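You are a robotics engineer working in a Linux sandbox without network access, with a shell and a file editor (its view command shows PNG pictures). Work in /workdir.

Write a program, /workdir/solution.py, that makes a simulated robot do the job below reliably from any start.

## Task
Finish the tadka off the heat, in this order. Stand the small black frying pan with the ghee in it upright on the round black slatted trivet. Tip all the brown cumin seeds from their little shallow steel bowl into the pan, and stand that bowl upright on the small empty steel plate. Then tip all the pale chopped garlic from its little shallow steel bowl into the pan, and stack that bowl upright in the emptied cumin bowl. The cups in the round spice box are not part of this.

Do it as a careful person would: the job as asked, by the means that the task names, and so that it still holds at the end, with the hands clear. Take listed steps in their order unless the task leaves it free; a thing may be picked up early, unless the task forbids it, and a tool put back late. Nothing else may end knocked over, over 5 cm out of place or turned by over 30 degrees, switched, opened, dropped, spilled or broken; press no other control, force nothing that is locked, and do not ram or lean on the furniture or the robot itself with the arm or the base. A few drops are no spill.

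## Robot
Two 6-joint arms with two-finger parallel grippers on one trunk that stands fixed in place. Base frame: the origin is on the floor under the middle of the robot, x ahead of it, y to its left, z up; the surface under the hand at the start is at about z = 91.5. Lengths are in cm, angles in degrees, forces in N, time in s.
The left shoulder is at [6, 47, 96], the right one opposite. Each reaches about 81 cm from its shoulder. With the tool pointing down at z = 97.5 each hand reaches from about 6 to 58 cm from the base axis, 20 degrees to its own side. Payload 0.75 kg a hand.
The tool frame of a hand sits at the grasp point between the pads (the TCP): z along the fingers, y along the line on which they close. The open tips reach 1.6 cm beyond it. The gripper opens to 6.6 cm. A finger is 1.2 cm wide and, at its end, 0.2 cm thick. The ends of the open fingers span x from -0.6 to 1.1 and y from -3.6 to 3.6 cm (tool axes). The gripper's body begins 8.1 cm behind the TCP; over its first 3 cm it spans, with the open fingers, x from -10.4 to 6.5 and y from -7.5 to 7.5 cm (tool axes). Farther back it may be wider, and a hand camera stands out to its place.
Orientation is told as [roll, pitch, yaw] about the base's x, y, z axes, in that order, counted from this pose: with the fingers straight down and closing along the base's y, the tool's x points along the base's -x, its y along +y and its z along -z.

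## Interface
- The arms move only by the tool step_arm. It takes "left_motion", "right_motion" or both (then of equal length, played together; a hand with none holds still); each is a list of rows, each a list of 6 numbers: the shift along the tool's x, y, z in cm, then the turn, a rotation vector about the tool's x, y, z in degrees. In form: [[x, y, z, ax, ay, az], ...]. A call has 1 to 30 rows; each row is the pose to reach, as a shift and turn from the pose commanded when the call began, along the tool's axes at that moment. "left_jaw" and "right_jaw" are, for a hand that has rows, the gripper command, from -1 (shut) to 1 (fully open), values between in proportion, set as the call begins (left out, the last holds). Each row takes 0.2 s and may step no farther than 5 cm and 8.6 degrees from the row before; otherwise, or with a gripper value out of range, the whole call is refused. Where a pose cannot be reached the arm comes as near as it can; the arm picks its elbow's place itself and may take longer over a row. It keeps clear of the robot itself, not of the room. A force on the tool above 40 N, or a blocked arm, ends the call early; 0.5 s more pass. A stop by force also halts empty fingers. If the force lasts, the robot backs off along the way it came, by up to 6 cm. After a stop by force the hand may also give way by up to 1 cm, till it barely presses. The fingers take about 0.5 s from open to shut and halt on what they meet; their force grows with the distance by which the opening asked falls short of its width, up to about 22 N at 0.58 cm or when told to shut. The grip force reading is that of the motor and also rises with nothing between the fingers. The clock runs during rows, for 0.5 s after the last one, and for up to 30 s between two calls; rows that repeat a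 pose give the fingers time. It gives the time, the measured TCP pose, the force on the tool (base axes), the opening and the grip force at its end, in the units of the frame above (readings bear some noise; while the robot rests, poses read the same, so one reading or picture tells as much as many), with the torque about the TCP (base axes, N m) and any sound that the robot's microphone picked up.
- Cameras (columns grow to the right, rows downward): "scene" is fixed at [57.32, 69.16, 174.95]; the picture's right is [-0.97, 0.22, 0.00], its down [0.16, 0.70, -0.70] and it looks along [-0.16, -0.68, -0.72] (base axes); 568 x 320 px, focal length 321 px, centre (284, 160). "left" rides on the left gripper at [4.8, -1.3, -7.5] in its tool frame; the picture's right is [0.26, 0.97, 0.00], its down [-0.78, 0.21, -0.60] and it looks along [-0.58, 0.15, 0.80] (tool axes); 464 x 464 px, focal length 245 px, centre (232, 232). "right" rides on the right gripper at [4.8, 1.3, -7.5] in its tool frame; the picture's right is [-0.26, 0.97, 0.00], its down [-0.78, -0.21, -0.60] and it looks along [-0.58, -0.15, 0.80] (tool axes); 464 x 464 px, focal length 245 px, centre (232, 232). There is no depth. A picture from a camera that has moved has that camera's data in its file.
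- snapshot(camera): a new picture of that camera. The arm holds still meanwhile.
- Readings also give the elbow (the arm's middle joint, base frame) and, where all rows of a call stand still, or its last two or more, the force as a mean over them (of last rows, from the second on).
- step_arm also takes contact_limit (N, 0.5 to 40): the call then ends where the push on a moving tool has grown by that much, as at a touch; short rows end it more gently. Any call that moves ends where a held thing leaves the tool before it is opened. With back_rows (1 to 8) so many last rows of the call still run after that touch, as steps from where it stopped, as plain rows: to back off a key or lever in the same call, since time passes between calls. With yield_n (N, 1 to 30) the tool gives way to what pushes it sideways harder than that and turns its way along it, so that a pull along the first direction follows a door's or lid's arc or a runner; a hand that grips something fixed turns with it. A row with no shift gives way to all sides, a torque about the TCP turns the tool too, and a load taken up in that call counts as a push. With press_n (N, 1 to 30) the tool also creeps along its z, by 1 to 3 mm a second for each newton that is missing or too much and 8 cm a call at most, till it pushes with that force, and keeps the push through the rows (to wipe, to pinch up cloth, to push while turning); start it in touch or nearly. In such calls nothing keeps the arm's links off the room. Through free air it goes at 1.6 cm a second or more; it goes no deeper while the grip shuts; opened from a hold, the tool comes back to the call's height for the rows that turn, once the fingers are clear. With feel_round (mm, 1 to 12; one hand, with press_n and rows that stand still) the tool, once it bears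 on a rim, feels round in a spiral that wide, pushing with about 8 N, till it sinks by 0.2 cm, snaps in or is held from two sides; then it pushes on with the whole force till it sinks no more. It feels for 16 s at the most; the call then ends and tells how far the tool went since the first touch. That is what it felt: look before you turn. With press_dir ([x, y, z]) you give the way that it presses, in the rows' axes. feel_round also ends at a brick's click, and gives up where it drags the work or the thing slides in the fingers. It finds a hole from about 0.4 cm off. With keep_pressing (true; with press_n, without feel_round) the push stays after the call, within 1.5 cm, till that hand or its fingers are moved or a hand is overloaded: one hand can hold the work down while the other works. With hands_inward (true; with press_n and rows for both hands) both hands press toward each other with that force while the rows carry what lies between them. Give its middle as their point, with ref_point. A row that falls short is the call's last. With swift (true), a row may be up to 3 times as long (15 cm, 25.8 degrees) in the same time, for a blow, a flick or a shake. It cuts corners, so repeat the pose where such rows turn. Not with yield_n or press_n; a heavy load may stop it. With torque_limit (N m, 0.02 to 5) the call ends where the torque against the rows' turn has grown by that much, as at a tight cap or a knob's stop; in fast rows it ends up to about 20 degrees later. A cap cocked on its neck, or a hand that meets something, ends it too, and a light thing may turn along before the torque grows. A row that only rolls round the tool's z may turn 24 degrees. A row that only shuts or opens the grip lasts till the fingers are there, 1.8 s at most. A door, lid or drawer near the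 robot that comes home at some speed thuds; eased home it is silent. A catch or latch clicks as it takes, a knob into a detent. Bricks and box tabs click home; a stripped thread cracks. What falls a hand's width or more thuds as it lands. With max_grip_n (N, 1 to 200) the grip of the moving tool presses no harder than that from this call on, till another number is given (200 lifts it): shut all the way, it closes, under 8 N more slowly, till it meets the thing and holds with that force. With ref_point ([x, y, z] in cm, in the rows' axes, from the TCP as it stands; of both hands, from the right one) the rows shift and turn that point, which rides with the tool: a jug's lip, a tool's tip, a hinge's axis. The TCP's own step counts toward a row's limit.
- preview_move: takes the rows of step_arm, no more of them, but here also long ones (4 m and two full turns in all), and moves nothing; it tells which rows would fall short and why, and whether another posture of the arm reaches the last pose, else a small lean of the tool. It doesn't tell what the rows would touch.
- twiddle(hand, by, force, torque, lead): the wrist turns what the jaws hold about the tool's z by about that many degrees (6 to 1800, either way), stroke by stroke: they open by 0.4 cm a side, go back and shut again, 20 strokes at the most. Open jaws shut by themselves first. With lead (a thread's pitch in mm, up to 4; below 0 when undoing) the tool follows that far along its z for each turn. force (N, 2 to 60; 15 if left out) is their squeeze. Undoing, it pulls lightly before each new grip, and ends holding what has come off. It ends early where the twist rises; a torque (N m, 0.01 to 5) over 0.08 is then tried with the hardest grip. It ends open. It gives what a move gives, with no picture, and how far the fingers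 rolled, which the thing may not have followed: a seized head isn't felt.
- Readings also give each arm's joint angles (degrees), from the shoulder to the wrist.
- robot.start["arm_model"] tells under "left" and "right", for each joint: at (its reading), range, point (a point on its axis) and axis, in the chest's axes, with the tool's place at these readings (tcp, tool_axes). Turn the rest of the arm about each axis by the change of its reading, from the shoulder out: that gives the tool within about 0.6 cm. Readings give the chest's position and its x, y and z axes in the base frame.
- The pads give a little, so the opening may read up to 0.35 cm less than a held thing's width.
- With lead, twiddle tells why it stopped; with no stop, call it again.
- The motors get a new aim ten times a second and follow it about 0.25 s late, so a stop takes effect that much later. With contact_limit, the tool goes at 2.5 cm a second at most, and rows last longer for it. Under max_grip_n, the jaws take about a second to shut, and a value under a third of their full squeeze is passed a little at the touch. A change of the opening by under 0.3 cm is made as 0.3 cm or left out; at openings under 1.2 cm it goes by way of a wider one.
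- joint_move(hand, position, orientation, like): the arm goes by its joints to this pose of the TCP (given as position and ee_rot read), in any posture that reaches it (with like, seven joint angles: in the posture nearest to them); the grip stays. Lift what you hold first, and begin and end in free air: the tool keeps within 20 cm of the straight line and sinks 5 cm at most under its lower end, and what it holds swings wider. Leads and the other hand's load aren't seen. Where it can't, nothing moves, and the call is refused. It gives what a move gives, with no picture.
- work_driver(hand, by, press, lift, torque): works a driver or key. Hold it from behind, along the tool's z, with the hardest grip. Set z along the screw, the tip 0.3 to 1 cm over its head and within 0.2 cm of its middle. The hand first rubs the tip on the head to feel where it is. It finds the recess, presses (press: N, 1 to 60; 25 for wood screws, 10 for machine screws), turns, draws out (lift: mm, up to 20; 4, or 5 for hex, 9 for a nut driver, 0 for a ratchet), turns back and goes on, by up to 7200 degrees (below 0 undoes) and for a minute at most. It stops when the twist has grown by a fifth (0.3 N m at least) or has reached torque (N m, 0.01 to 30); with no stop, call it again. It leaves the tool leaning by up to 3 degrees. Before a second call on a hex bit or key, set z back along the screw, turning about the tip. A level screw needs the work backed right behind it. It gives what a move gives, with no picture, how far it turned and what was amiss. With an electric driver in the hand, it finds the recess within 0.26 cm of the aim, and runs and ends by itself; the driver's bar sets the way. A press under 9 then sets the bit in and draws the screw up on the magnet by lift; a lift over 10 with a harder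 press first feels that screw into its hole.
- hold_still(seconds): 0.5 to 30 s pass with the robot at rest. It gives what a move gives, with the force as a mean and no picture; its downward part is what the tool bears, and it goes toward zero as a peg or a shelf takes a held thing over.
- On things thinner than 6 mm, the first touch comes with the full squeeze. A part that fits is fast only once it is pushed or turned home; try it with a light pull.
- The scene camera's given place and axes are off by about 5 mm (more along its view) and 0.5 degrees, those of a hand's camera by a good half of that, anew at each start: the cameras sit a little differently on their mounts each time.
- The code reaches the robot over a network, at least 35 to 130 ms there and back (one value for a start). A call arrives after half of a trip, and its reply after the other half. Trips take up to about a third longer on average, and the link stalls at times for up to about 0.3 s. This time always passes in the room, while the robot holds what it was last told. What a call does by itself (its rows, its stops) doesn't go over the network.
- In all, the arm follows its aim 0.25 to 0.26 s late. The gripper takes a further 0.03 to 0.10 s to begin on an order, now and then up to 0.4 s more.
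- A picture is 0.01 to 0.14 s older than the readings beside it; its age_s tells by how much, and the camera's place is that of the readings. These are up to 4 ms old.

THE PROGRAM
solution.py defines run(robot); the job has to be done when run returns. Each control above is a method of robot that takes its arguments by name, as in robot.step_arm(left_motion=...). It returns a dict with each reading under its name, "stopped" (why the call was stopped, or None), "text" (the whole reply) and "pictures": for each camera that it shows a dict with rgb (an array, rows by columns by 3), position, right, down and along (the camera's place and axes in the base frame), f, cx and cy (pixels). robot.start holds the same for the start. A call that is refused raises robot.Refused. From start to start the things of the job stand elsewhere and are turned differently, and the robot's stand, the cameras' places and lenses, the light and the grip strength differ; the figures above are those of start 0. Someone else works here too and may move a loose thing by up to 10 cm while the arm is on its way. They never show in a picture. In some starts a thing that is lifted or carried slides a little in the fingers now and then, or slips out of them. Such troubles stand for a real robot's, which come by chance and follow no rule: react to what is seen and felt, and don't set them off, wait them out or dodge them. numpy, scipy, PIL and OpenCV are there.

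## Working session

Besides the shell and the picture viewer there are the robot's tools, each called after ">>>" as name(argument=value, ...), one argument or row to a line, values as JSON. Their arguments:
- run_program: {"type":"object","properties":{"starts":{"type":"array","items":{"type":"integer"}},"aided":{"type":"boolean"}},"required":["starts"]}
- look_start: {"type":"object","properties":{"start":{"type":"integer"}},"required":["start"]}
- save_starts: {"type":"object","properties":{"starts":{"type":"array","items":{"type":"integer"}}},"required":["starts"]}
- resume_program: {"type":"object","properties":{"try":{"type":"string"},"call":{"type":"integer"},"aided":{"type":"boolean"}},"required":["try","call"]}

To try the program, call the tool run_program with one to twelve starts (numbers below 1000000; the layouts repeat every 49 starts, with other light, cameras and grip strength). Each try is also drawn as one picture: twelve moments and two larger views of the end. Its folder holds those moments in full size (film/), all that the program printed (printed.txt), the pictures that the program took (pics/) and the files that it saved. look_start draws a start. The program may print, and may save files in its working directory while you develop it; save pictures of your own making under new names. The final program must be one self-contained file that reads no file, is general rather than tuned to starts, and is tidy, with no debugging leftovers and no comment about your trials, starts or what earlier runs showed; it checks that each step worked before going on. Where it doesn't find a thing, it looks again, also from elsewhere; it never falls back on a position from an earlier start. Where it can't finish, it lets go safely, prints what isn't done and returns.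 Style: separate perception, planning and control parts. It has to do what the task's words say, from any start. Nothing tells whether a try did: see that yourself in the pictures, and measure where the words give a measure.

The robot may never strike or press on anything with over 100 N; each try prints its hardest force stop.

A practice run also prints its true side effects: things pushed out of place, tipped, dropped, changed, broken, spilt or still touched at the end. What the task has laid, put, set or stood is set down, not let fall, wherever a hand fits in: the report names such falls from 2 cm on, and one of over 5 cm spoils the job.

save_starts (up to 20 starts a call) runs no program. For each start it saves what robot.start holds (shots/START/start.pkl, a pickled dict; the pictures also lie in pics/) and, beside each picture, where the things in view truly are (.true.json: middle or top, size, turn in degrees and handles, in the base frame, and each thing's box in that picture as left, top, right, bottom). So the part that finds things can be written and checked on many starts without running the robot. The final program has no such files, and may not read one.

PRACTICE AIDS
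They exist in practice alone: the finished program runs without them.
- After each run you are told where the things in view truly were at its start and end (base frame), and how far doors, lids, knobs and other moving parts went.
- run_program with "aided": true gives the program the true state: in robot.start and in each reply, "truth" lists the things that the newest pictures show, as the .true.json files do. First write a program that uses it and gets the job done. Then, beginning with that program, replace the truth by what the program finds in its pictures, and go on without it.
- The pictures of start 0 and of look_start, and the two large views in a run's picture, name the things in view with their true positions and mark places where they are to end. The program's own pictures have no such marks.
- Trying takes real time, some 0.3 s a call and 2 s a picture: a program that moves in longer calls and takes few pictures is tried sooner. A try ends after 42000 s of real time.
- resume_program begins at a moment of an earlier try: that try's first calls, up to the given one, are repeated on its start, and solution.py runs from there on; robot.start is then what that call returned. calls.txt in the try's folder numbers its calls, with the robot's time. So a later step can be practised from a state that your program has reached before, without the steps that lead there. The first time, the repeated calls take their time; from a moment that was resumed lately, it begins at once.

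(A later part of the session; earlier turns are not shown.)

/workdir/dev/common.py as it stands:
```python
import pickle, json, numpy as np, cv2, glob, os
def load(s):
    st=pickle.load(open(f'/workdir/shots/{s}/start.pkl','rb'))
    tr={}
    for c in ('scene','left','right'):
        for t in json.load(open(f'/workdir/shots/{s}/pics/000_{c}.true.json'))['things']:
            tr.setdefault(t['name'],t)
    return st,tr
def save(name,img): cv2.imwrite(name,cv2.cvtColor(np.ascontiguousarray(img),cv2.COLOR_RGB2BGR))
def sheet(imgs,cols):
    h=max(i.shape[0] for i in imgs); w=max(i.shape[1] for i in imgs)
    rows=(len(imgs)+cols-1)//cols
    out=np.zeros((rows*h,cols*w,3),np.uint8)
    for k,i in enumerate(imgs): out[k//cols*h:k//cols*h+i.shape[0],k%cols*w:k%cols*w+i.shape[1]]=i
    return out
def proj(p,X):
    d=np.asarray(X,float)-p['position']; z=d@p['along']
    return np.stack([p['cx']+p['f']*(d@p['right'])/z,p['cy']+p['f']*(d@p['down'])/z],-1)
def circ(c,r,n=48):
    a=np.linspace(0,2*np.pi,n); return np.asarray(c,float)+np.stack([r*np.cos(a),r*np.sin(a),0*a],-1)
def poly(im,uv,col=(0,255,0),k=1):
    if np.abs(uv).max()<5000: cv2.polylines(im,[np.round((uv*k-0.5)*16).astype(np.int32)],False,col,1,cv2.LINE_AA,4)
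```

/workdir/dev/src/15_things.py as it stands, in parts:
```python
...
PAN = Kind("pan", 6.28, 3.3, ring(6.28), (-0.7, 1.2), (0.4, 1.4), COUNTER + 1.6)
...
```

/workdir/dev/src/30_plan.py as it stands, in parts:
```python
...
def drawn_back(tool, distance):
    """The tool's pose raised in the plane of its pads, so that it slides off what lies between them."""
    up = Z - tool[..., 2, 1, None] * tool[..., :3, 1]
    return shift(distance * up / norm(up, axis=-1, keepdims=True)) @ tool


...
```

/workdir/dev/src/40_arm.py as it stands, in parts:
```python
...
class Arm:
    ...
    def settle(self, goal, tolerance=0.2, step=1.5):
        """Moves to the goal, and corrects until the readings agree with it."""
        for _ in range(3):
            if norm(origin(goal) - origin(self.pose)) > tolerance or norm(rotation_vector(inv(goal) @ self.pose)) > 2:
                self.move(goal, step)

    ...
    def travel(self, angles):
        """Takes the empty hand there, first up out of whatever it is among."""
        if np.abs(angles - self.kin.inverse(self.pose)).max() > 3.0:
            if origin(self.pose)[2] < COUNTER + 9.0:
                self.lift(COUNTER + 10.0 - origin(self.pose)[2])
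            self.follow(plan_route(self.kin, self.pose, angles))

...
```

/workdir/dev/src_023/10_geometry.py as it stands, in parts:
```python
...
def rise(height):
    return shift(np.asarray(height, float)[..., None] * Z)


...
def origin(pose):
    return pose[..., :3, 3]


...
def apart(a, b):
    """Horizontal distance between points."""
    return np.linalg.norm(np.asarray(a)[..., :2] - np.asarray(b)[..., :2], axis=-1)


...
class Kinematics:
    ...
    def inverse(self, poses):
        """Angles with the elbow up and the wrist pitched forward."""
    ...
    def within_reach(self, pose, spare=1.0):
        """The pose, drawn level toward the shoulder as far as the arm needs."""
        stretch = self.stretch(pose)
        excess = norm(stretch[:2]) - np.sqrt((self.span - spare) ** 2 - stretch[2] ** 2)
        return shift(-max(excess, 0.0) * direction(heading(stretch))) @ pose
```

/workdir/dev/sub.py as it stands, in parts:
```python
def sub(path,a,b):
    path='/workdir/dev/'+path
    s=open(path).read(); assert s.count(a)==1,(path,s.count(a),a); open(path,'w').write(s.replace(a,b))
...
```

```bash
cd /workdir/dev; wc -l src/*; cat src/40_arm.py
```

```text
   15 src/00_head.py
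  198 src/10_geometry.py
   58 src/15_things.py
  299 src/20_vision.py
  235 src/30_plan.py
  144 src/40_arm.py
  594 src/50_job.py
 1543 total
# ----------------------------------------------------------------------------
# Control: one arm
# ----------------------------------------------------------------------------

JOINT_LAG = np.array([0.15, 0.97, 0.45, 0.25, 0.22, 0.2])  # by how much friction holds each joint back
MOST_ROWS = 30
LONGEST_ROW = 4.8, 8.3
OUT_OF_REACH = "out of reach"


class Setback(Exception):
    """Something did not work out; the step can be tried again."""


class Arm:
    """Follows tool paths, leading the joints by their friction and allowing for their sag."""

    def __init__(self, robot, side):
        self.robot, self.side = robot, side
        self.kin = Kinematics(robot.start["arm_model"][side], np.array(robot.start["chest position"]))
        self.read(robot.start)
        self.aim, self.lead = self.reading, np.zeros(6)
        self.mount = mount_error(robot.start["pictures"][side], self.reading, self.gap)
        self.bowl_grip = rim_grip(1 if side == "right" else -1)

    @property
    def pose(self):
        return self.kin.actual(self.reading)

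    def read(self, reply):
        turned = Rotation.from_euler("xyz", reply[self.side + "_ee_rot"], degrees=True).as_rotvec(degrees=True)
        self.reading = shift(reply[self.side + "_position"]) @ turn(turned) @ FINGERS_DOWN
        self.gap = reply[self.side + "_finger_gap"]

    def view(self):
        view = View(self.robot.snapshot(camera=self.side)["pictures"][self.side],
                    self.pose @ self.mount @ inv(self.reading))
        view.hide_fingers(self.pose, self.gap)
        return view

    def commands(self, path):
        """The poses to command so that the tool follows the path, and the joints' lead at its end."""
        kin, aim = self.kin, self.kin.actual(self.aim)
        before = kin.inverse(self.pose)
        waist, led = before[0], kin.forward(before + self.lead)
        sag, twist = origin(aim) - origin(led), rotation_vector(aim @ inv(led))
        sag[2] = max(sag[2], -1.0)  # a tool that stays well above its command rests on something
        wanted = np.unwrap(np.vstack([before, kin.inverse(path)]), period=360.0, axis=0)[1:]
        allowed = np.clip(wanted, kin.low, kin.high)
        if np.abs(wanted - allowed).max() > 12.0:
            raise Setback(f"the joints of the {self.side} arm do not turn that far")
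        lead, poses = self.lead, [self.aim]
        for angles in allowed:
            lead = np.clip(lead + 8 * JOINT_LAG * (angles - before), -JOINT_LAG, JOINT_LAG)
            before, led, swung = angles, kin.forward(angles + lead), turn(Z, angles[0] - waist)
            pose = turn(apply(swung, twist)) @ led
            pose[:3, 3] = origin(led) + apply(swung, sag)
            poses.append(kin.as_read(kin.within_reach(pose, 0.1)))
        return through(poses, *LONGEST_ROW), lead

    def send(self, poses, **options):
        """One call of step_arm. Returns why it stopped early, or None."""
        local = inv(self.aim) @ poses
        rows = np.hstack([origin(local), rotation_vector(local)]).round(4).tolist()
        try:
            reply = self.robot.step_arm(**{self.side + "_motion": rows}, **options)
        except self.robot.Refused as refusal:
            raise Setback(f"a move of the {self.side} arm was refused: {refusal}") from refusal
        self.read(reply)
        fell_short = OUT_OF_REACH in reply["text"] or remoteness(poses[-1], self.reading) > 9.0
        stopped = reply["stopped"] or (OUT_OF_REACH if fell_short else None)
        self.aim = self.reading if stopped else poses[-1]
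        return stopped

    def follow(self, path):
        """Runs a path, and skips a few rows that fall short.

        Near full stretch friction reads as a large force, so there it goes on after a stop while it makes headway.
        """
        (poses, lead), patience = self.commands(path), 12
        while len(poses):
            part, before = np.array_split(poses, (len(poses) - 1) // MOST_ROWS + 1)[0], self.reading
            stopped = self.send(part)
            if not stopped:
                poses = poses[len(part):]
                continue
            stretched = self.kin.span - norm(self.kin.stretch(self.pose)) < 6.0
            patience -= 1 if remoteness(self.reading, before) > 0.5 else 3
            if patience <= 0 or not (stopped == OUT_OF_REACH or stretched and "force" in stopped):
                self.lead = np.zeros(6)
                raise Setback(f"the {self.side} arm was stopped: {stopped}")
            poses = poses[np.argmin(remoteness(part, self.reading)) + 3 * (stopped == OUT_OF_REACH):]
            if len(poses):
                poses = through([self.aim, *poses], *LONGEST_ROW)
        self.lead = lead

    def move(self, goal, step=1.5):
        self.follow(line(self.pose, goal, step))

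    def settle(self, goal, tolerance=0.2, step=1.5):
        """Moves to the goal, and corrects until the readings agree with it."""
        for _ in range(3):
            if norm(origin(goal) - origin(self.pose)) > tolerance or norm(rotation_vector(inv(goal) @ self.pose)) > 2:
                self.move(goal, step)

    def lower(self, goal, beyond):
        """Goes down to the goal, and up to `beyond` under it, until something holds the tool back. Then eases off."""
        self.settle(rise(2.2) @ goal, 0.15, 0.6)
        self.move(rise(1.0) @ goal, 0.4)
        self.lead, stalled = np.zeros(6), 0.0
        for _ in range(10):
            height = origin(self.pose)[2] - origin(goal)[2]
            step = min(height + beyond, 0.5)
            if step < 0.1 or stalled > (0.7 if height < 0.5 else 1.2):
                break
            if self.nudge(-step):
                return
            sunk = origin(goal)[2] + height - origin(self.pose)[2]
            stalled = step - sunk + (stalled if sunk < 0.4 * step else 0.0)
        if stalled > 0.25:
            self.nudge(min(0.6 + stalled, 1.6))

    def nudge(self, height):
        """Changes the height of the command alone. Returns why the arm stopped early, or None."""
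        return self.send(rise([height / 2, height]) @ self.aim)

    def lift(self, height, step=1.0):
        self.move(self.kin.within_reach(rise(height) @ self.pose), step)

    def travel(self, angles):
        """Takes the empty hand there, first up out of whatever it is among."""
        if np.abs(angles - self.kin.inverse(self.pose)).max() > 3.0:
            if origin(self.pose)[2] < COUNTER + 9.0:
                self.lift(COUNTER + 10.0 - origin(self.pose)[2])
            self.follow(plan_route(self.kin, self.pose, angles))

    def wait(self, seconds, **options):
        return self.send(np.array([self.aim] * round(seconds / 0.2)), **options)

    def jaws(self, gap):
        for _ in range(3):
            if not self.wait(0.6, **{self.side + "_jaw": 2 * gap / FULL_GAP - 1}):
                break
```

```bash
cd /workdir/dev; sed -n 1,420p src/50_job.py
```

```text
# ----------------------------------------------------------------------------
# Control: the job
# ----------------------------------------------------------------------------

WORKABLE = 0.8  # the least merit of a plan that is chosen freely
UNWORKABLE = -0.5
RIM_OPENING = 2.4
HANDLE_OPENING = 5.0
SWING_OPENING = 4.6
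LOOK_HEIGHTS = 14.0, 9.5, 5.0
THINGS = PAN, TRIVET, PLATE, CUMIN, GARLIC
SUPPORT = {PAN: TRIVET, CUMIN: PLATE, GARLIC: CUMIN}
BASE = {PAN: TRIVET, CUMIN: PLATE, GARLIC: PLATE}
OFF_CENTRE = {PAN: 2.5, CUMIN: 3.0, GARLIC: 0.8}  # how far from the middle of its support a thing may stand
HELD_GAP = {PAN: (0.9, 2.5), CUMIN: (0.1, 0.9), GARLIC: (0.1, 0.9)}
DEEP_PINCH = 0.38  # the least gap where the fingertips reach the curve of a bowl's wall
MOST_LEAN = 10.0
LAST_TILT = {CUMIN: 122.0, GARLIC: 140.0}


@dataclass
class Load:
    """A thing in a hand."""

    arm: Arm
    kind: Kind
    grip: np.ndarray  # the tool's pose in the thing's frame
    source: np.ndarray  # the pose that it was taken from
    sense: int = 0

    @property
    def pose(self):
        return self.arm.pose @ inv(self.grip)


class Cook:
    def __init__(self, robot):
        self.robot = robot
        self.arms = [Arm(robot, "left"), Arm(robot, "right")]
        self.holds = list(itertools.product(self.arms, (1, -1)))
        self.layout, self.lost = {}, set(THINGS)
        self.emptied, self.placed = set(), set()
        self.load, self.press_depth = None, 0.0
        self.scene_bias, self.scene_places = np.zeros(3), {}

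    # Looking

    def appearance(self, kind):
        return EMPTY_BOWL if kind in self.emptied else kind

    def others(self, kind):
        """Where the things stand that this one could be taken for."""
        gone = (kind, *self.lost, *([self.load.kind] if self.load else []))
        places = [origin(pose) for other, pose in self.layout.items()
                  if other not in gone and abs(other.radius - kind.radius) < 1.0]
        return [place for place in places if kind in self.lost or apart(place, origin(self.layout[kind])) > 3.5]

    def overview(self):
        return View(self.robot.snapshot(camera="scene")["pictures"]["scene"], shift(-self.scene_bias))

    def viewpoints(self):
        """Views of the work area from ever more places, each with the arm that took it, if one did."""
        self.park()
        yield self.overview(), None
        for arm in self.arms:
            arm.travel(arm.kin.home + [60.0 * np.sign(arm.kin.shoulder[1]), 0, 0, 0, 0, 0])
        yield self.overview(), None
        for y, arm in itertools.product((26.0, 0.0), self.arms):
            self.park(but=arm)
            arm.travel(arm.kin.inverse(hover(arm.kin, [33.0, y * np.sign(arm.kin.shoulder[1]), COUNTER + 24.0])))
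            yield arm.view(), arm

    def survey(self):
        """Finds the things whose place is not known."""
        views = self.viewpoints()
        while self.lost:
            view, arm = next(views, (None, None))
            if view is None:
                raise Setback("not found: " + ", ".join(kind.name for kind in self.lost))
            for kind in [kind for kind in THINGS if kind in self.lost]:
                pose = search(view, self.appearance(kind), self.others(kind))
                if pose is None:
                    continue
                self.layout[kind] = stand(at_height(origin(pose), kind.top), yaw_of(pose))
                self.lost.remove(kind)
                if arm:
                    self.look_over(arm, kind)
                else:
                    self.scene_places[kind] = origin(pose) + self.scene_bias
        if HOB not in self.layout:
            self.layout[HOB] = shift(at_height(origin(self.layout[PAN]) - BURNER, HOB.top))
            self.scene_places[HOB] = origin(self.layout[HOB])
        self.placed = set(filter(self.on_support, self.placed))

    def learn_scene_bias(self, kind):
        """Shifts what only the scene camera has seen by its error on a thing that a hand has now seen."""
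        if kind in self.scene_places:
            change = (self.scene_places.pop(kind) - origin(self.layout[kind]) - self.scene_bias) * [1, 1, 0]
            if norm(change) < 4.0:
                change *= 0.4 if self.scene_bias.any() else 0.8
                self.scene_bias = self.scene_bias + change
                for other in self.scene_places:
                    self.layout[other] = shift(-change) @ self.layout[other]

    def measure_grip(self, view):
        load = self.load
        pose = find_in_grip(view, load.kind, load.arm.pose, load.pose)
        if pose is not None:
            load.grip = inv(pose) @ load.arm.pose

    def view_past_load(self):
        """A view from the hand that holds something, which is measured anew and then left out of it."""
        view = self.load.arm.view()
        self.measure_grip(view)
        view.hide_thing(self.load.kind, self.load.pose)
        return view

    def spot(self, view, kind):
        """A thing's pose as a hand's view shows it, at or near its last known place."""
        pose = find(view, self.appearance(kind), self.layout[kind], [[2.5, 2.5, 3.2], [12.0, 12.0, 2.5]],
                    self.others(kind), handle=kind is PAN and not self.load)
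        if pose is None:
            self.lost.add(kind)
            raise Setback(f"the {kind.name} is not where it was")
        return pose

    def locate(self, arm, kind, seen):
        """Notes where a thing is, with what stands on it, and returns how far that is from where it was thought.

        Its height is known, so the height at which it is seen corrects that of the hand.
        """
        change = origin(seen) - origin(self.layout[kind])
        arm.kin.height_error = np.clip(arm.kin.height_error + change[2], -3.5, 3.5)
        change[2] = 0.0
        self.layout[kind] = stand(origin(self.layout[kind]) + change, yaw_of(seen))
        for rider in self.placed:
            if BASE[rider] is kind:
                self.layout[rider] = shift(change) @ self.layout[rider]
        return norm(change)

    def sight(self, arm, view, kind):
        return self.locate(arm, kind, self.spot(view, kind))

    def sight_on_base(self, arm, view, kind):
        """Like `sight`, for a thing on the trivet or the plate, which tells its height better than it does itself."""
        before, seen = origin(self.layout[kind]), self.spot(view, kind)
        view.hide_thing(kind, seen)
        base = self.spot(view, BASE[kind])
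        place = view.on_level(origin(seen), before[2] + origin(base)[2] - origin(self.layout[BASE[kind]])[2])
        self.locate(arm, BASE[kind], base)
        self.layout[kind] = stand(at_height(place, before[2]), yaw_of(seen))
        return apart(place, before)

    def descend(self, arm, kind, tool_pose, heights):
        """Comes down over a thing in stages and returns a sighting of it from each, or None if it is not there."""
        sightings = []
        for height in heights:
            goal = drawn_back(tool_pose(), height) if kind is PAN else rise(height) @ tool_pose()
            goal = arm.kin.within_reach(goal)
            angles = arm.kin.inverse(goal)
            if apart(origin(goal), origin(arm.pose)) > 8.0 or np.abs(angles - arm.kin.inverse(arm.pose)).max() > 90.0:
                arm.travel(angles)
            arm.settle(goal, 0.5)
            if self.sight(arm, arm.view(), kind) > 4.0:
                return None
            sightings.append((arm.reading, apply(inv(arm.pose), origin(self.layout[kind]))))
        return sightings

    def inspect(self, arm, kind, tool_pose, heights):
        """Finds a thing from close by, and learns the errors of the hand's pose from the sightings.

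        `tool_pose` gives, from the layout as it then is, the pose that the heights count from.
        """
        self.park(but=arm)
        if arm.gap < FULL_GAP - 0.3:
            arm.jaws(FULL_GAP)
        for tolerance in (0.2, 0.25, 0.35, 0.5, 0.5):
            sightings = self.descend(arm, kind, tool_pose, heights)
            if sightings:
                change, disagreement = hand_error(arm.kin, sightings)
                if disagreement < tolerance and norm(rotation_vector(arm.kin.skew @ change)) < 11.0:
                    break
        else:
            raise Setback(f"the {kind.name} does not stay in one place")
        arm.kin.skew = arm.kin.skew @ change
        self.locate(arm, kind, stand(apply(arm.pose, sightings[-1][1]), yaw_of(self.layout[kind])))
        self.learn_scene_bias(kind)

    def look_over(self, arm, kind):
        self.inspect(arm, kind, lambda: hover(arm.kin, origin(self.layout[kind])), (17.0, 12.0, 7.0))

    def close_in(self, kind, look_pose, sight):
        """Brings the load beside a thing and looks past it, until two looks agree on where the thing is.

        `look_pose` gives the load's pose, from the layout as it then is, for a first and for a later look.
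        """
        for looks in range(5):
            self.carry(look_pose(looks == 0))
            if sight(self.load.arm, self.view_past_load(), kind) < 0.9 and looks > 0:
                return self.learn_scene_bias(kind)
        raise Setback(f"the {kind.name} does not stay in one place")

    def aim_at(self, kind, spreads):
        """Looks at a thing from right over it, where the load may hide too much. Tells whether it is in its place."""
        seen = find(self.view_past_load(), kind, self.layout[kind], spreads)
        return seen is not None and self.locate(self.load.arm, kind, seen) < 2.0

    def confirm_placed(self, arm, kind, tool_pose):
        """Looks whether a thing that has been set down stands where it belongs."""
        arm.jaws(FULL_GAP)
        arm.move(arm.kin.within_reach(tool_pose))
        self.sight_on_base(arm, arm.view(), kind)
        self.check_support(kind)
        self.placed.add(kind)

    def confirm_stacked(self, arm, yaw):
        """Looks whether the garlic bowl rests in the cumin bowl, and how it leans. The plate ties the views."""
        self.placed.add(GARLIC)
        arm.jaws(FULL_GAP)
        views = []
        for pose in plan_stack_views(arm.kin, yaw, self.layout):
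            arm.move(pose, 2.5)
            view = arm.view()
            view.position += origin(self.layout[PLATE]) - origin(self.spot(view, PLATE))
            views.append(view)
        seen = find_stacked(views, self.layout[CUMIN])
        if seen is None:
            self.placed.remove(GARLIC)
            self.lost.add(GARLIC)
            raise Setback("the garlic bowl does not rest in the cumin bowl")
        self.layout[GARLIC] = seen
        self.layout[CUMIN] = shift(at_height(apply(seen, -0.5 * Z), origin(self.layout[CUMIN])[2]))

    def check_support(self, kind):
        if not self.on_support(kind):
            self.placed.discard(kind)
            raise Setback(f"the {kind.name} does not stand on the middle of the {SUPPORT[kind].name}")

    def on_support(self, kind):
        return apart(origin(self.layout[kind]), origin(self.layout[SUPPORT[kind]])) < OFF_CENTRE[kind]

    # Holding and letting go

    def park(self, but=None):
        for arm in self.arms:
            if arm is not but:
                arm.travel(arm.kin.home)

    def check_load(self):
        """Raises if the hand has lost what it held."""
        load = self.load
        least, most = HELD_GAP[load.kind]
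        if not least < load.arm.gap < most:
            self.load = None
            self.layout[load.kind] = stand(at_height(origin(load.pose), load.kind.top), yaw_of(load.pose))
            raise Setback(f"the {load.kind.name} is not in the hand")

    def carry(self, goal):
        """Takes the load to a pose in free air."""
        load = self.load
        if load.kind is PAN:
            path = line(load.pose, goal, 1.5, 3.0) @ load.grip
        else:
            path = plan_carry(load.arm.kin, load.grip, load.pose, goal, self.layout, load.kind)
        load.arm.follow(path)
        self.check_load()
        load.arm.settle(goal @ load.grip, 0.3)

    def set_down(self, pose, support=None):
        """Lowers the load until it bears, lets go and lifts the hand away."""
        load, arm = self.load, self.load.arm
        arm.lower(pose @ load.grip, 0.35 if load.kind is PAN else 0.2 if support is CUMIN else 2.5)
        self.check_load()
        self.layout[load.kind] = stand(at_height(origin(load.pose), origin(pose)[2]), yaw_of(pose))
        arm.jaws(HANDLE_OPENING if load.kind is PAN else RIM_OPENING)
        self.load = None
        arm.lift(5.0, 0.7)

    def recover(self):
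        """Puts back whatever is still held, and gets the hands free."""
        if self.load:
            self.check_load()
            self.carry(rise(PAN_LIFT if self.load.kind is PAN else 3.0) @ self.load.source)
            self.set_down(self.load.source)
        for arm in self.arms:
            if arm.gap < 2.2:
                arm.jaws(arm.gap + 2.0)

    def let_go(self):
        """The last resort where a thing cannot be put back: sets it down on whatever is under it."""
        if self.load:
            place, kind = origin(self.load.pose), self.load.kind
            cylinders = obstacles(self.layout, kind)
            floor = cylinders[apart(cylinders, place) < cylinders[:, 3] + kind.radius, 2].max(initial=COUNTER)
            self.set_down(stand(at_height(place, floor + kind.height), yaw_of(self.load.pose)))

    # The pan

    def room_left(self, yaw):
        """The merit of fetching and tipping the bowls when the handle on the trivet points that way."""
        layout = {**self.layout, PAN: pan_on_trivet(self.layout, yaw)}
        merits = [max(self.pick_merits(bowl, layout).values()) for bowl in (CUMIN, GARLIC)]
        return min(*merits, max(self.pour(hold, GARLIC, layout).merit for hold in self.holds))

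    def handle_arm(self):
        return min(self.arms, key=lambda arm: apart(arm.kin.shoulder, apply(self.layout[PAN], handle_point(19.0))))

    def inspect_pan(self, arm, tool_pose):
        self.inspect(arm, PAN, lambda: by_the_rim(self.layout[PAN], tool_pose()), LOOK_HEIGHTS)

    def straddle(self, arm, pose):
        """Brings the open jaws down astride the handle."""
        arm.settle(arm.kin.within_reach(drawn_back(pose, 4.0)), 0.3)
        for _ in range(2):
            arm.move(pose, 0.7)
            if origin(arm.pose)[2] < origin(pose)[2] + 1.2:
                return arm.settle(pose, 0.2, 0.7)
        arm.move(arm.kin.within_reach(drawn_back(pose, 6.0)))
        raise Setback("a finger has come down on the pan's handle")

    def swing(self, arm, yaw):
        """Turns the standing pan by its handle."""
        path = plan_swing(arm.kin, self.layout[PAN], yaw).poses
        self.straddle(arm, path[0])
        try:
            arm.jaws(SWING_OPENING)
            for part in np.array_split(path, 4):
                arm.follow(part)
            self.layout[PAN] = stand(origin(self.layout[PAN]), yaw)
        finally:
            arm.jaws(FULL_GAP)
            arm.move(arm.kin.within_reach(drawn_back(arm.pose, 6.0)), 1.0)

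    def clear_handle(self):
        """Turns the pan on the trivet if its handle then leaves more room."""
        arm, now = self.handle_arm(), yaw_of(self.layout[PAN])

        def merit(yaw):
            return min(self.room_left(yaw), plan_swing(arm.kin, self.layout[PAN], yaw).merit) - abs(yaw - now) / 40

        yaw = max(now + np.arange(-60.0, 61.0, 10.0), key=merit)
        if yaw != now:
            self.inspect_pan(arm, lambda: plan_swing(arm.kin, self.layout[PAN], yaw).poses[0])
            self.swing(arm, yaw)

    def take_pan(self, arm, room_left):
        """Grips the handle, after swinging it into reach if need be. Returns its heading on the trivet."""

        def plan():
            start, goal = plan_pan(arm.kin, self.layout, room_left).poses
            if abs(wrap(yaw_of(start) - yaw_of(self.layout[PAN]))) < 1.0:
                return start @ handle_grip(), None, yaw_of(goal)
            return plan_swing(arm.kin, self.layout[PAN], yaw_of(start)).poses[0], yaw_of(start), yaw_of(goal)

        for _ in range(4):
            self.inspect_pan(arm, lambda: plan()[0])
            first, swing_to, yaw = plan()
            if swing_to is None:
                arm.jaws(HANDLE_OPENING)
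                self.straddle(arm, first)
                arm.jaws(0.0)
                self.load = Load(arm, PAN, handle_grip(), self.layout[PAN])
                self.check_load()
                return yaw
            self.swing(arm, swing_to)
        raise Setback("the pan's handle is out of reach")

    def move_pan(self):
        arm, trivet = self.handle_arm(), origin(self.layout[TRIVET])
        if apart(origin(self.layout[PAN]), trivet) > TRIVET.radius + PAN.radius:
            self.look_over(arm, TRIVET)
        yaws = heading(arm.kin.shoulder - trivet) + np.arange(-100.0, 101.0, 10.0)
        yaw = self.take_pan(arm, {yaw: self.room_left(yaw) for yaw in yaws})
        lifted = shift(PAN_LIFT * Z + direction(heading(arm.kin.shoulder - origin(arm.pose)))) @ self.layout[PAN]
        self.carry(lifted)
        self.measure_grip(arm.view())
        self.carry(lifted)
        aside = np.array([5.0, -9.0 * np.sign(arm.kin.shoulder[1]), 0.0])
        for share in (0.0, 1.0, 0.5, 0.0, 1.0):
            self.carry(rise(PAN_LIFT) @ pan_on_trivet(self.layout, yaw) @ shift(share * aside))
            if self.aim_at(TRIVET, [[2.0, 2.0, 1.3], [12.0, 12.0, 1.3]]):
                break
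        else:
            raise Setback("the trivet does not show under the pan")
        self.set_down(pan_on_trivet(self.layout, yaw))
        self.confirm_placed(arm, PAN, rise(11.0) @ self.layout[PAN] @ handle_grip(6.0))

    # The bowls

    def stance(self, hold, place, bowl, layout=None):
        arm, sense = hold
        return plan_stance(arm.kin, arm.bowl_grip, sense, place, layout or self.layout, bowl)

    def pick_merits(self, bowl, layout):
        return {hold: self.stance(hold, origin(layout[bowl]), bowl, layout).merit for hold in self.holds}

    def pour(self, hold, bowl, layout=None, further=0.0):
        arm, sense = hold
        grip = self.load.grip if self.load else arm.bowl_grip
        return plan_pour(arm.kin, grip, sense, layout or self.layout, bowl, LAST_TILT[bowl] + further)

    def final_stance(self, hold, bowl):
        return self.stance(hold, origin(self.layout[SUPPORT[bowl]]) + RIM_OVER[SUPPORT[bowl]] * Z, bowl)

    def beside(self, kind, next_pose, far):
        load = self.load
        target = stand(origin(self.layout[kind]), yaw_of(next_pose))
        return plan_look(load.arm.kin, load.grip, target, 7.0 if far else 5.5, self.layout, load.kind).poses

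    def pinch(self, arm, shallow):
        """Shuts the fingers on a bowl's wall, and corrects their depth by the gap.

        A deep pinch holds better, but in stacking its outer fingertip would catch on the lower bowl.
        """
        arm.jaws(0.0)
        for _ in range(2 if shallow else 1):
            if (arm.gap < DEEP_PINCH) != shallow:
                arm.jaws(RIM_OPENING)
                arm.settle(rise(0.25 if shallow else -0.3) @ arm.pose, 0.1, 0.2)
                arm.jaws(0.0)
```

```bash
cd /workdir/dev; sed -n 420,600p src/50_job.py; cat sub.py; cat build.sh
```

```text
                arm.jaws(0.0)

    def take(self, hold, bowl):
        arm, sense = hold

        def stance():
            plan = self.stance(hold, origin(self.layout[bowl]), bowl)
            if plan.merit < UNWORKABLE:
                raise Setback(f"the {bowl.name} is out of the {arm.side} hand's reach")
            return plan.poses

        self.inspect(arm, bowl, lambda: stance() @ shift(-2.5 * X) @ arm.bowl_grip, (14.0, 9.0, 4.2))
        pose = stance()
        arm.jaws(RIM_OPENING)
        arm.settle(rise(3.5) @ pose @ arm.bowl_grip, 0.2, 1.0)
        arm.settle(pose @ arm.bowl_grip, 0.12, 0.6)
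        self.pinch(arm, shallow=bowl is GARLIC and self.final_stance(hold, bowl).merit > 0)
        self.load = Load(arm, bowl, arm.bowl_grip, pose, sense)
        self.check_load()
        arm.lift(2.2, 0.6)
        self.check_load()
        self.measure_grip(arm.view())

    def relay_options(self, bowl, givers, takers, view=None):
        """Ways to pass a bowl from hand to hand by the counter: their worth, the place and the two holds.

        `givers` and `takers` map holds to the merit of what they have to do before and after.
        """
        places, room = relay_places([arm.kin for arm in self.arms], self.layout, bowl)
        worth = np.minimum(room, 3.5) - 0.02 * apart(places, origin(self.layout[TRIVET]))
        if view:
            worth += bare_counter(view, places - bowl.height * Z, bowl.radius + 0.5)
        for index in np.argsort(-worth)[:150]:
            merits = {hold: self.stance(hold, places[index], bowl).merit for hold in {*givers, *takers}}
            giver, taker = (max(group, key=lambda h: min(group[h], merits[h])) for group in (givers, takers))
            merit = min(givers[giver], merits[giver], merits[taker], takers[taker])
            if merit > 0:
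                yield merit + worth[index], places[index], giver, taker

    def plan_relay(self, bowl, givers, takers):
        options = list(self.relay_options(bowl, givers, takers, self.overview()))
        if not options:
            raise Setback(f"no place to pass the {bowl.name} on")
        return max(options, key=lambda option: option[0])[1:]

    def pour_merit(self, hold, bowl):
        """The merit of tipping a bowl in that hold, less the trouble of passing it on afterwards."""
        merit = self.pour(hold, bowl).merit
        finals = {other: self.final_stance(other, bowl).merit for other in self.holds}
        if merit < 0 or finals[hold] >= WORKABLE:
            return merit
        relay = max((option[0] for option in self.relay_options(bowl, {hold: GOOD_ENOUGH}, finals)), default=0.0)
        return merit - 0.4 - 0.3 * max(4.5 - relay, 0.0)

    def fetch(self, bowl, use):
        """Gets a bowl into a hand that can do with it what `use` rates, by way of the counter if need be."""
        if self.load:
            givers = {(self.load.arm, self.load.sense): GOOD_ENOUGH}
        else:
            if max(self.pick_merits(bowl, self.layout).values()) < UNWORKABLE:
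                self.clear_handle()
            self.park()
            givers = self.pick_merits(bowl, self.layout)
        uses = {hold: use(hold) for hold in self.holds}
        hold = max(givers, key=lambda h: min(givers[h], uses[h]))
        if min(givers[hold], uses[hold]) < min(WORKABLE, max(uses.values()), max(givers.values())):
            place, giver, hold = self.plan_relay(bowl, givers, uses)
            if not self.load:
                self.take(giver, bowl)
            pose = self.stance(giver, place, bowl).poses
            self.carry(rise(3.0) @ pose)
            self.measure_grip(giver[0].view())
            self.set_down(pose)
        if not self.load:
            self.take(hold, bowl)
        return self.load.arm, self.load.sense

    def tip(self, bowl):
        hold = self.fetch(bowl, lambda h: self.pour_merit(h, bowl))
        load, arm = self.load, self.load.arm
        self.close_in(PAN, lambda first: self.beside(PAN, self.pour(hold, bowl).poses[0], first), self.sight)
        if not self.on_support(PAN):
            self.sight_on_base(arm, self.view_past_load(), PAN)
            self.check_support(PAN)
        for further in (0.0, 10.0, 20.0):
            poses = self.pour(hold, bowl, further=further).poses
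            self.carry(poses[0])
            arm.follow(through(poses, 2.0, 5.0) @ load.grip)
            arm.wait(1.6)
            self.check_load()
            arm.follow(through(poses[::-1], 2.0, 7.0) @ load.grip)
            self.check_load()
            view = arm.view()
            if not holds_food(view, load.pose):
                self.emptied.add(bowl)
                return self.measure_grip(view)
        raise Setback(f"the {bowl.name} does not come empty")

    def put(self, bowl):
        if bowl is GARLIC and not self.load and apart(origin(self.layout[bowl]), origin(self.layout[CUMIN])) < 4.0:
            return self.find_slipped_in()
        hold = self.fetch(bowl, lambda h: self.final_stance(h, bowl).merit)
        arm, support = hold[0], SUPPORT[bowl]
        self.close_in(support, lambda first: self.beside(support, self.final_stance(hold, bowl).poses, first),
                      self.sight if support is PLATE else self.sight_on_base)
        if support is CUMIN:
            self.check_support(CUMIN)
        self.carry(rise(2.6) @ self.final_stance(hold, bowl).poses)
        self.aim_at(PLATE, [[1.0, 1.0, 0.6]])
        pose = self.final_stance(hold, bowl).poses
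        self.set_down(pose, support)
        if support is PLATE:
            self.confirm_placed(arm, bowl, rise(6.5) @ pose @ shift(-2.5 * X) @ arm.bowl_grip)
        else:
            self.confirm_stacked(arm, yaw_of(pose))

    def find_slipped_in(self):
        """Looks after the garlic bowl where it has left the hand over the cumin bowl: a new grip would lift both."""
        hold = max(self.holds, key=lambda h: self.final_stance(h, GARLIC).merit)
        yaw = yaw_of(self.final_stance(hold, GARLIC).poses)
        hold[0].travel(hold[0].kin.inverse(plan_stack_views(hold[0].kin, yaw, self.layout)[0]))
        self.confirm_stacked(hold[0], yaw)

    def press_level(self):
        """Presses the high side of the stacked bowl down. The lean that is left tells how deep to go next time."""
        low_side = direction(heading(self.layout[GARLIC][:3, 2]))
        arm = max(self.arms, key=lambda a: plan_press(a.kin, self.layout).merit)
        self.inspect(arm, PLATE, lambda: plan_press(arm.kin, self.layout).poses, LOOK_HEIGHTS)
        plan = plan_press(arm.kin, self.layout)
        if plan.merit < UNWORKABLE:
            raise Setback("the high side of the garlic bowl is out of reach")
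        arm.jaws(0.0)
        arm.lower(plan.poses, self.press_depth)
        arm.lift(5.0, 0.7)
        self.confirm_stacked(arm, heading(plan.poses[:3, 2]))
        self.press_depth += np.clip(GARLIC.radius * self.layout[GARLIC][:3, 2] @ low_side, -0.3, 0.3)

    # The whole job

    def steps_left(self):
        """The name and action of each step that is not done, and how often it may be tried."""
        level = GARLIC not in self.placed or lean_of(self.layout[GARLIC]) < MOST_LEAN
        steps = [(not self.lost, "find the things", self.survey, 4),
                 (PAN in self.placed, "stand the pan on the trivet", self.move_pan, 5),
                 (CUMIN in self.emptied, "tip the cumin into the pan", lambda: self.tip(CUMIN), 5),
                 (CUMIN in self.placed, "stand the cumin bowl on the plate", lambda: self.put(CUMIN), 5),
                 (GARLIC in self.emptied, "tip the garlic into the pan", lambda: self.tip(GARLIC), 5),
                 (GARLIC in self.placed, "stack the garlic bowl in the cumin bowl", lambda: self.put(GARLIC), 5),
                 (level, "set the stacked bowl level", self.press_level, 4)]
        return [step for done, *step in steps if not done]


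def succeeds(action):
    try:
        action()
    except (Setback, ValueError) as setback:
        print("Setback:", setback)
        return False
    return True


def run(robot):
    cook, tries = Cook(robot), Counter()
    while cook.steps_left():
        name, action, most_tries = cook.steps_left()[0]
        tries[name] += 1
        if tries[name] > most_tries:
            break
        if not succeeds(action):
            if not any(map(succeeds, (cook.recover, cook.recover, cook.let_go))):
                break
    if not cook.load:
        succeeds(cook.park)
    for name, *_ in cook.steps_left():
        print("Not done:", name)
def sub(path,a,b):
    path='/workdir/dev/'+path
    s=open(path).read(); assert s.count(a)==1,(path,s.count(a),a); open(path,'w').write(s.replace(a,b))
def cut(path,a,b,new):
    path='/workdir/dev/'+path
    s=open(path).read(); i=s.index(a); j=s.index(b,i) if b else len(s); open(path,'w').write(s[:i]+new+s[j:])
#!/bin/bash
# build.sh [clean]: solution.py from src (with the dev hook unless clean)
cd /workdir/dev; if [ "$1" = clean ]; then cat src/*.py > ../solution.py; else cat src/*.py hook.py > ../solution.py; fi; python -m py_compile ../solution.py && rm -rf ../__pycache__
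```

```bash
cd /workdir/dev; cp -r src src_026; cat > ed.py <<'E'
from sub import sub
sub('src/40_arm.py','''    def wait(self, seconds, **options):''','''    def approach(self, goal, tolerance):
        """Settles the empty hand at the goal, or as near as it reaches, by a planned route if that is far."""
        goal = self.kin.within_reach(goal)
        angles = self.kin.inverse(goal)
        if apart(origin(goal), origin(self.pose)) > 8.0 or np.abs(angles - self.kin.inverse(self.pose)).max() > 90.0:
            self.travel(angles)
        self.settle(goal, tolerance)

    def wait(self, seconds, **options):''')
sub('src/50_job.py','''            goal = drawn_back(tool_pose(), height) if kind is PAN else rise(height) @ tool_pose()
            goal = arm.kin.within_reach(goal)
            angles = arm.kin.inverse(goal)
            if apart(origin(goal), origin(arm.pose)) > 8.0 or np.abs(angles - arm.kin.inverse(arm.pose)).max() > 90.0:
                arm.travel(angles)
            arm.settle(goal, 0.5)
''','''            arm.approach(drawn_back(tool_pose(), height) if kind is PAN else rise(height) @ tool_pose(), 0.5)
''')
sub('src/50_job.py','''        arm.settle(arm.kin.within_reach(drawn_back(pose, 4.0)), 0.3)
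''','''        arm.approach(drawn_back(pose, 4.0), 0.3)
''')
E
python ed.py; grep -n "def by_the_rim" -A14 src/30_plan.py; grep -n "def drawn_back" -A6 src/*.py; grep -n "def plan_route" -A28 src/30_plan.py; ./build.sh; python names.py; awk 'length>120' src/*.py
```

```text
31:def by_the_rim(pan, tool):
32-    """The tool's pose slid along the handle to the pan's rim, where its camera sees both."""
33-    return shift((8.3 - apply(inv(pan), origin(tool))[0]) * pan[:3, 0]) @ tool
34-
35-
36-def drawn_back(tool, distance):
37-    """The tool's pose raised in the plane of its pads, so that it slides off what lies between them."""
38-    up = Z - tool[..., 2, 1, None] * tool[..., :3, 1]
39-    return shift(distance * up / norm(up, axis=-1, keepdims=True)) @ tool
40-
41-
42-def hover(kin, place):
43-    """The tool's pose for looking down on a place, turned a little since the wrist cannot roll to dead ahead."""
44-    side = np.sign(kin.shoulder[1])
45-    return stand(place, heading(place - kin.shoulder) - 25.0 * side) @ shift(-3.0 * X) @ HAND
src/30_plan.py:36:def drawn_back(tool, distance):
src/30_plan.py-37-    """The tool's pose raised in the plane of its pads, so that it slides off what lies between them."""
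src/30_plan.py-38-    up = Z - tool[..., 2, 1, None] * tool[..., :3, 1]
src/30_plan.py-39-    return shift(distance * up / norm(up, axis=-1, keepdims=True)) @ tool
src/30_plan.py-40-
src/30_plan.py-41-
src/30_plan.py-42-def hover(kin, place):
162:def plan_route(kin, start, goal_angles):
163-    """The empty hand's way by its joints, arching over what stands on the counter."""
164-    first = kin.inverse(start)
165-    share = np.linspace(0.0, 1.0, int(np.abs(goal_angles - first).max() / 5) + 8)[:, None]
166-    direct = first + (goal_angles - first) * np.interp(share, [0.08, 0.92], [0, 1])
167-    arch = np.interp(share, [0, 0.2, 0.8, 1], [0, 1, 1, 0]) * [0, 1, 0, 0, 0, 0]
168-    for lift in np.arange(0.0, 30.0, 2.0):
169-        path = kin.forward(direct + lift * arch)
170-        lowest = (apply(path, HAND_BALLS[:, :3])[..., 2] - HAND_BALLS[:, 3]).min(1)
171-        if np.minimum(lowest, origin(path)[:, 2] - 3.0)[arch[:, 1] == 1].min() > COUNTER + 10.0:
172-            break
173-    return path[1:]
174-
175-
176-def pan_way(start, goal):
177-    """The pan's poses from where it stands, up, across and down."""
178-    return np.array([start, *line(rise(PAN_LIFT) @ start, rise(PAN_LIFT) @ goal, 4.0, 12.0), goal])
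179-
180-
181-def pan_on_trivet(layout, yaw):
182-    return stand(origin(layout[TRIVET]) + PAN.height * Z, yaw)
183-
184-
185-def plan_swing(kin, pan, yaw):
186-    """The tool's way as its loose jaws turn the standing pan by the handle.
187-
188-    It ends upright and close to the rim, where the fingers pass inside the hob's knobs.
189-    """
190-    angle = wrap(yaw - yaw_of(pan))
undefined set() | unused {'__getattr__', '_', 'time'} | bad attrs set()
```

```bash
cd /workdir/dev; OVER=20 timeout 100 python mock.py '[24,0]' 0 2>&1 | tail -5; ./build.sh clean; wc -l ../solution.py; tail -5 ../solution.py; grep -n -i "hook\|truth\|open(" ../solution.py
```

```text
24 ok 388s sw; swung 155; sw 
0 ok 264s sw; swung 140 
1546 ../solution.py
                break
    if not cook.load:
        succeeds(cook.park)
    for name, *_ in cook.steps_left():
        print("Not done:", name)
```

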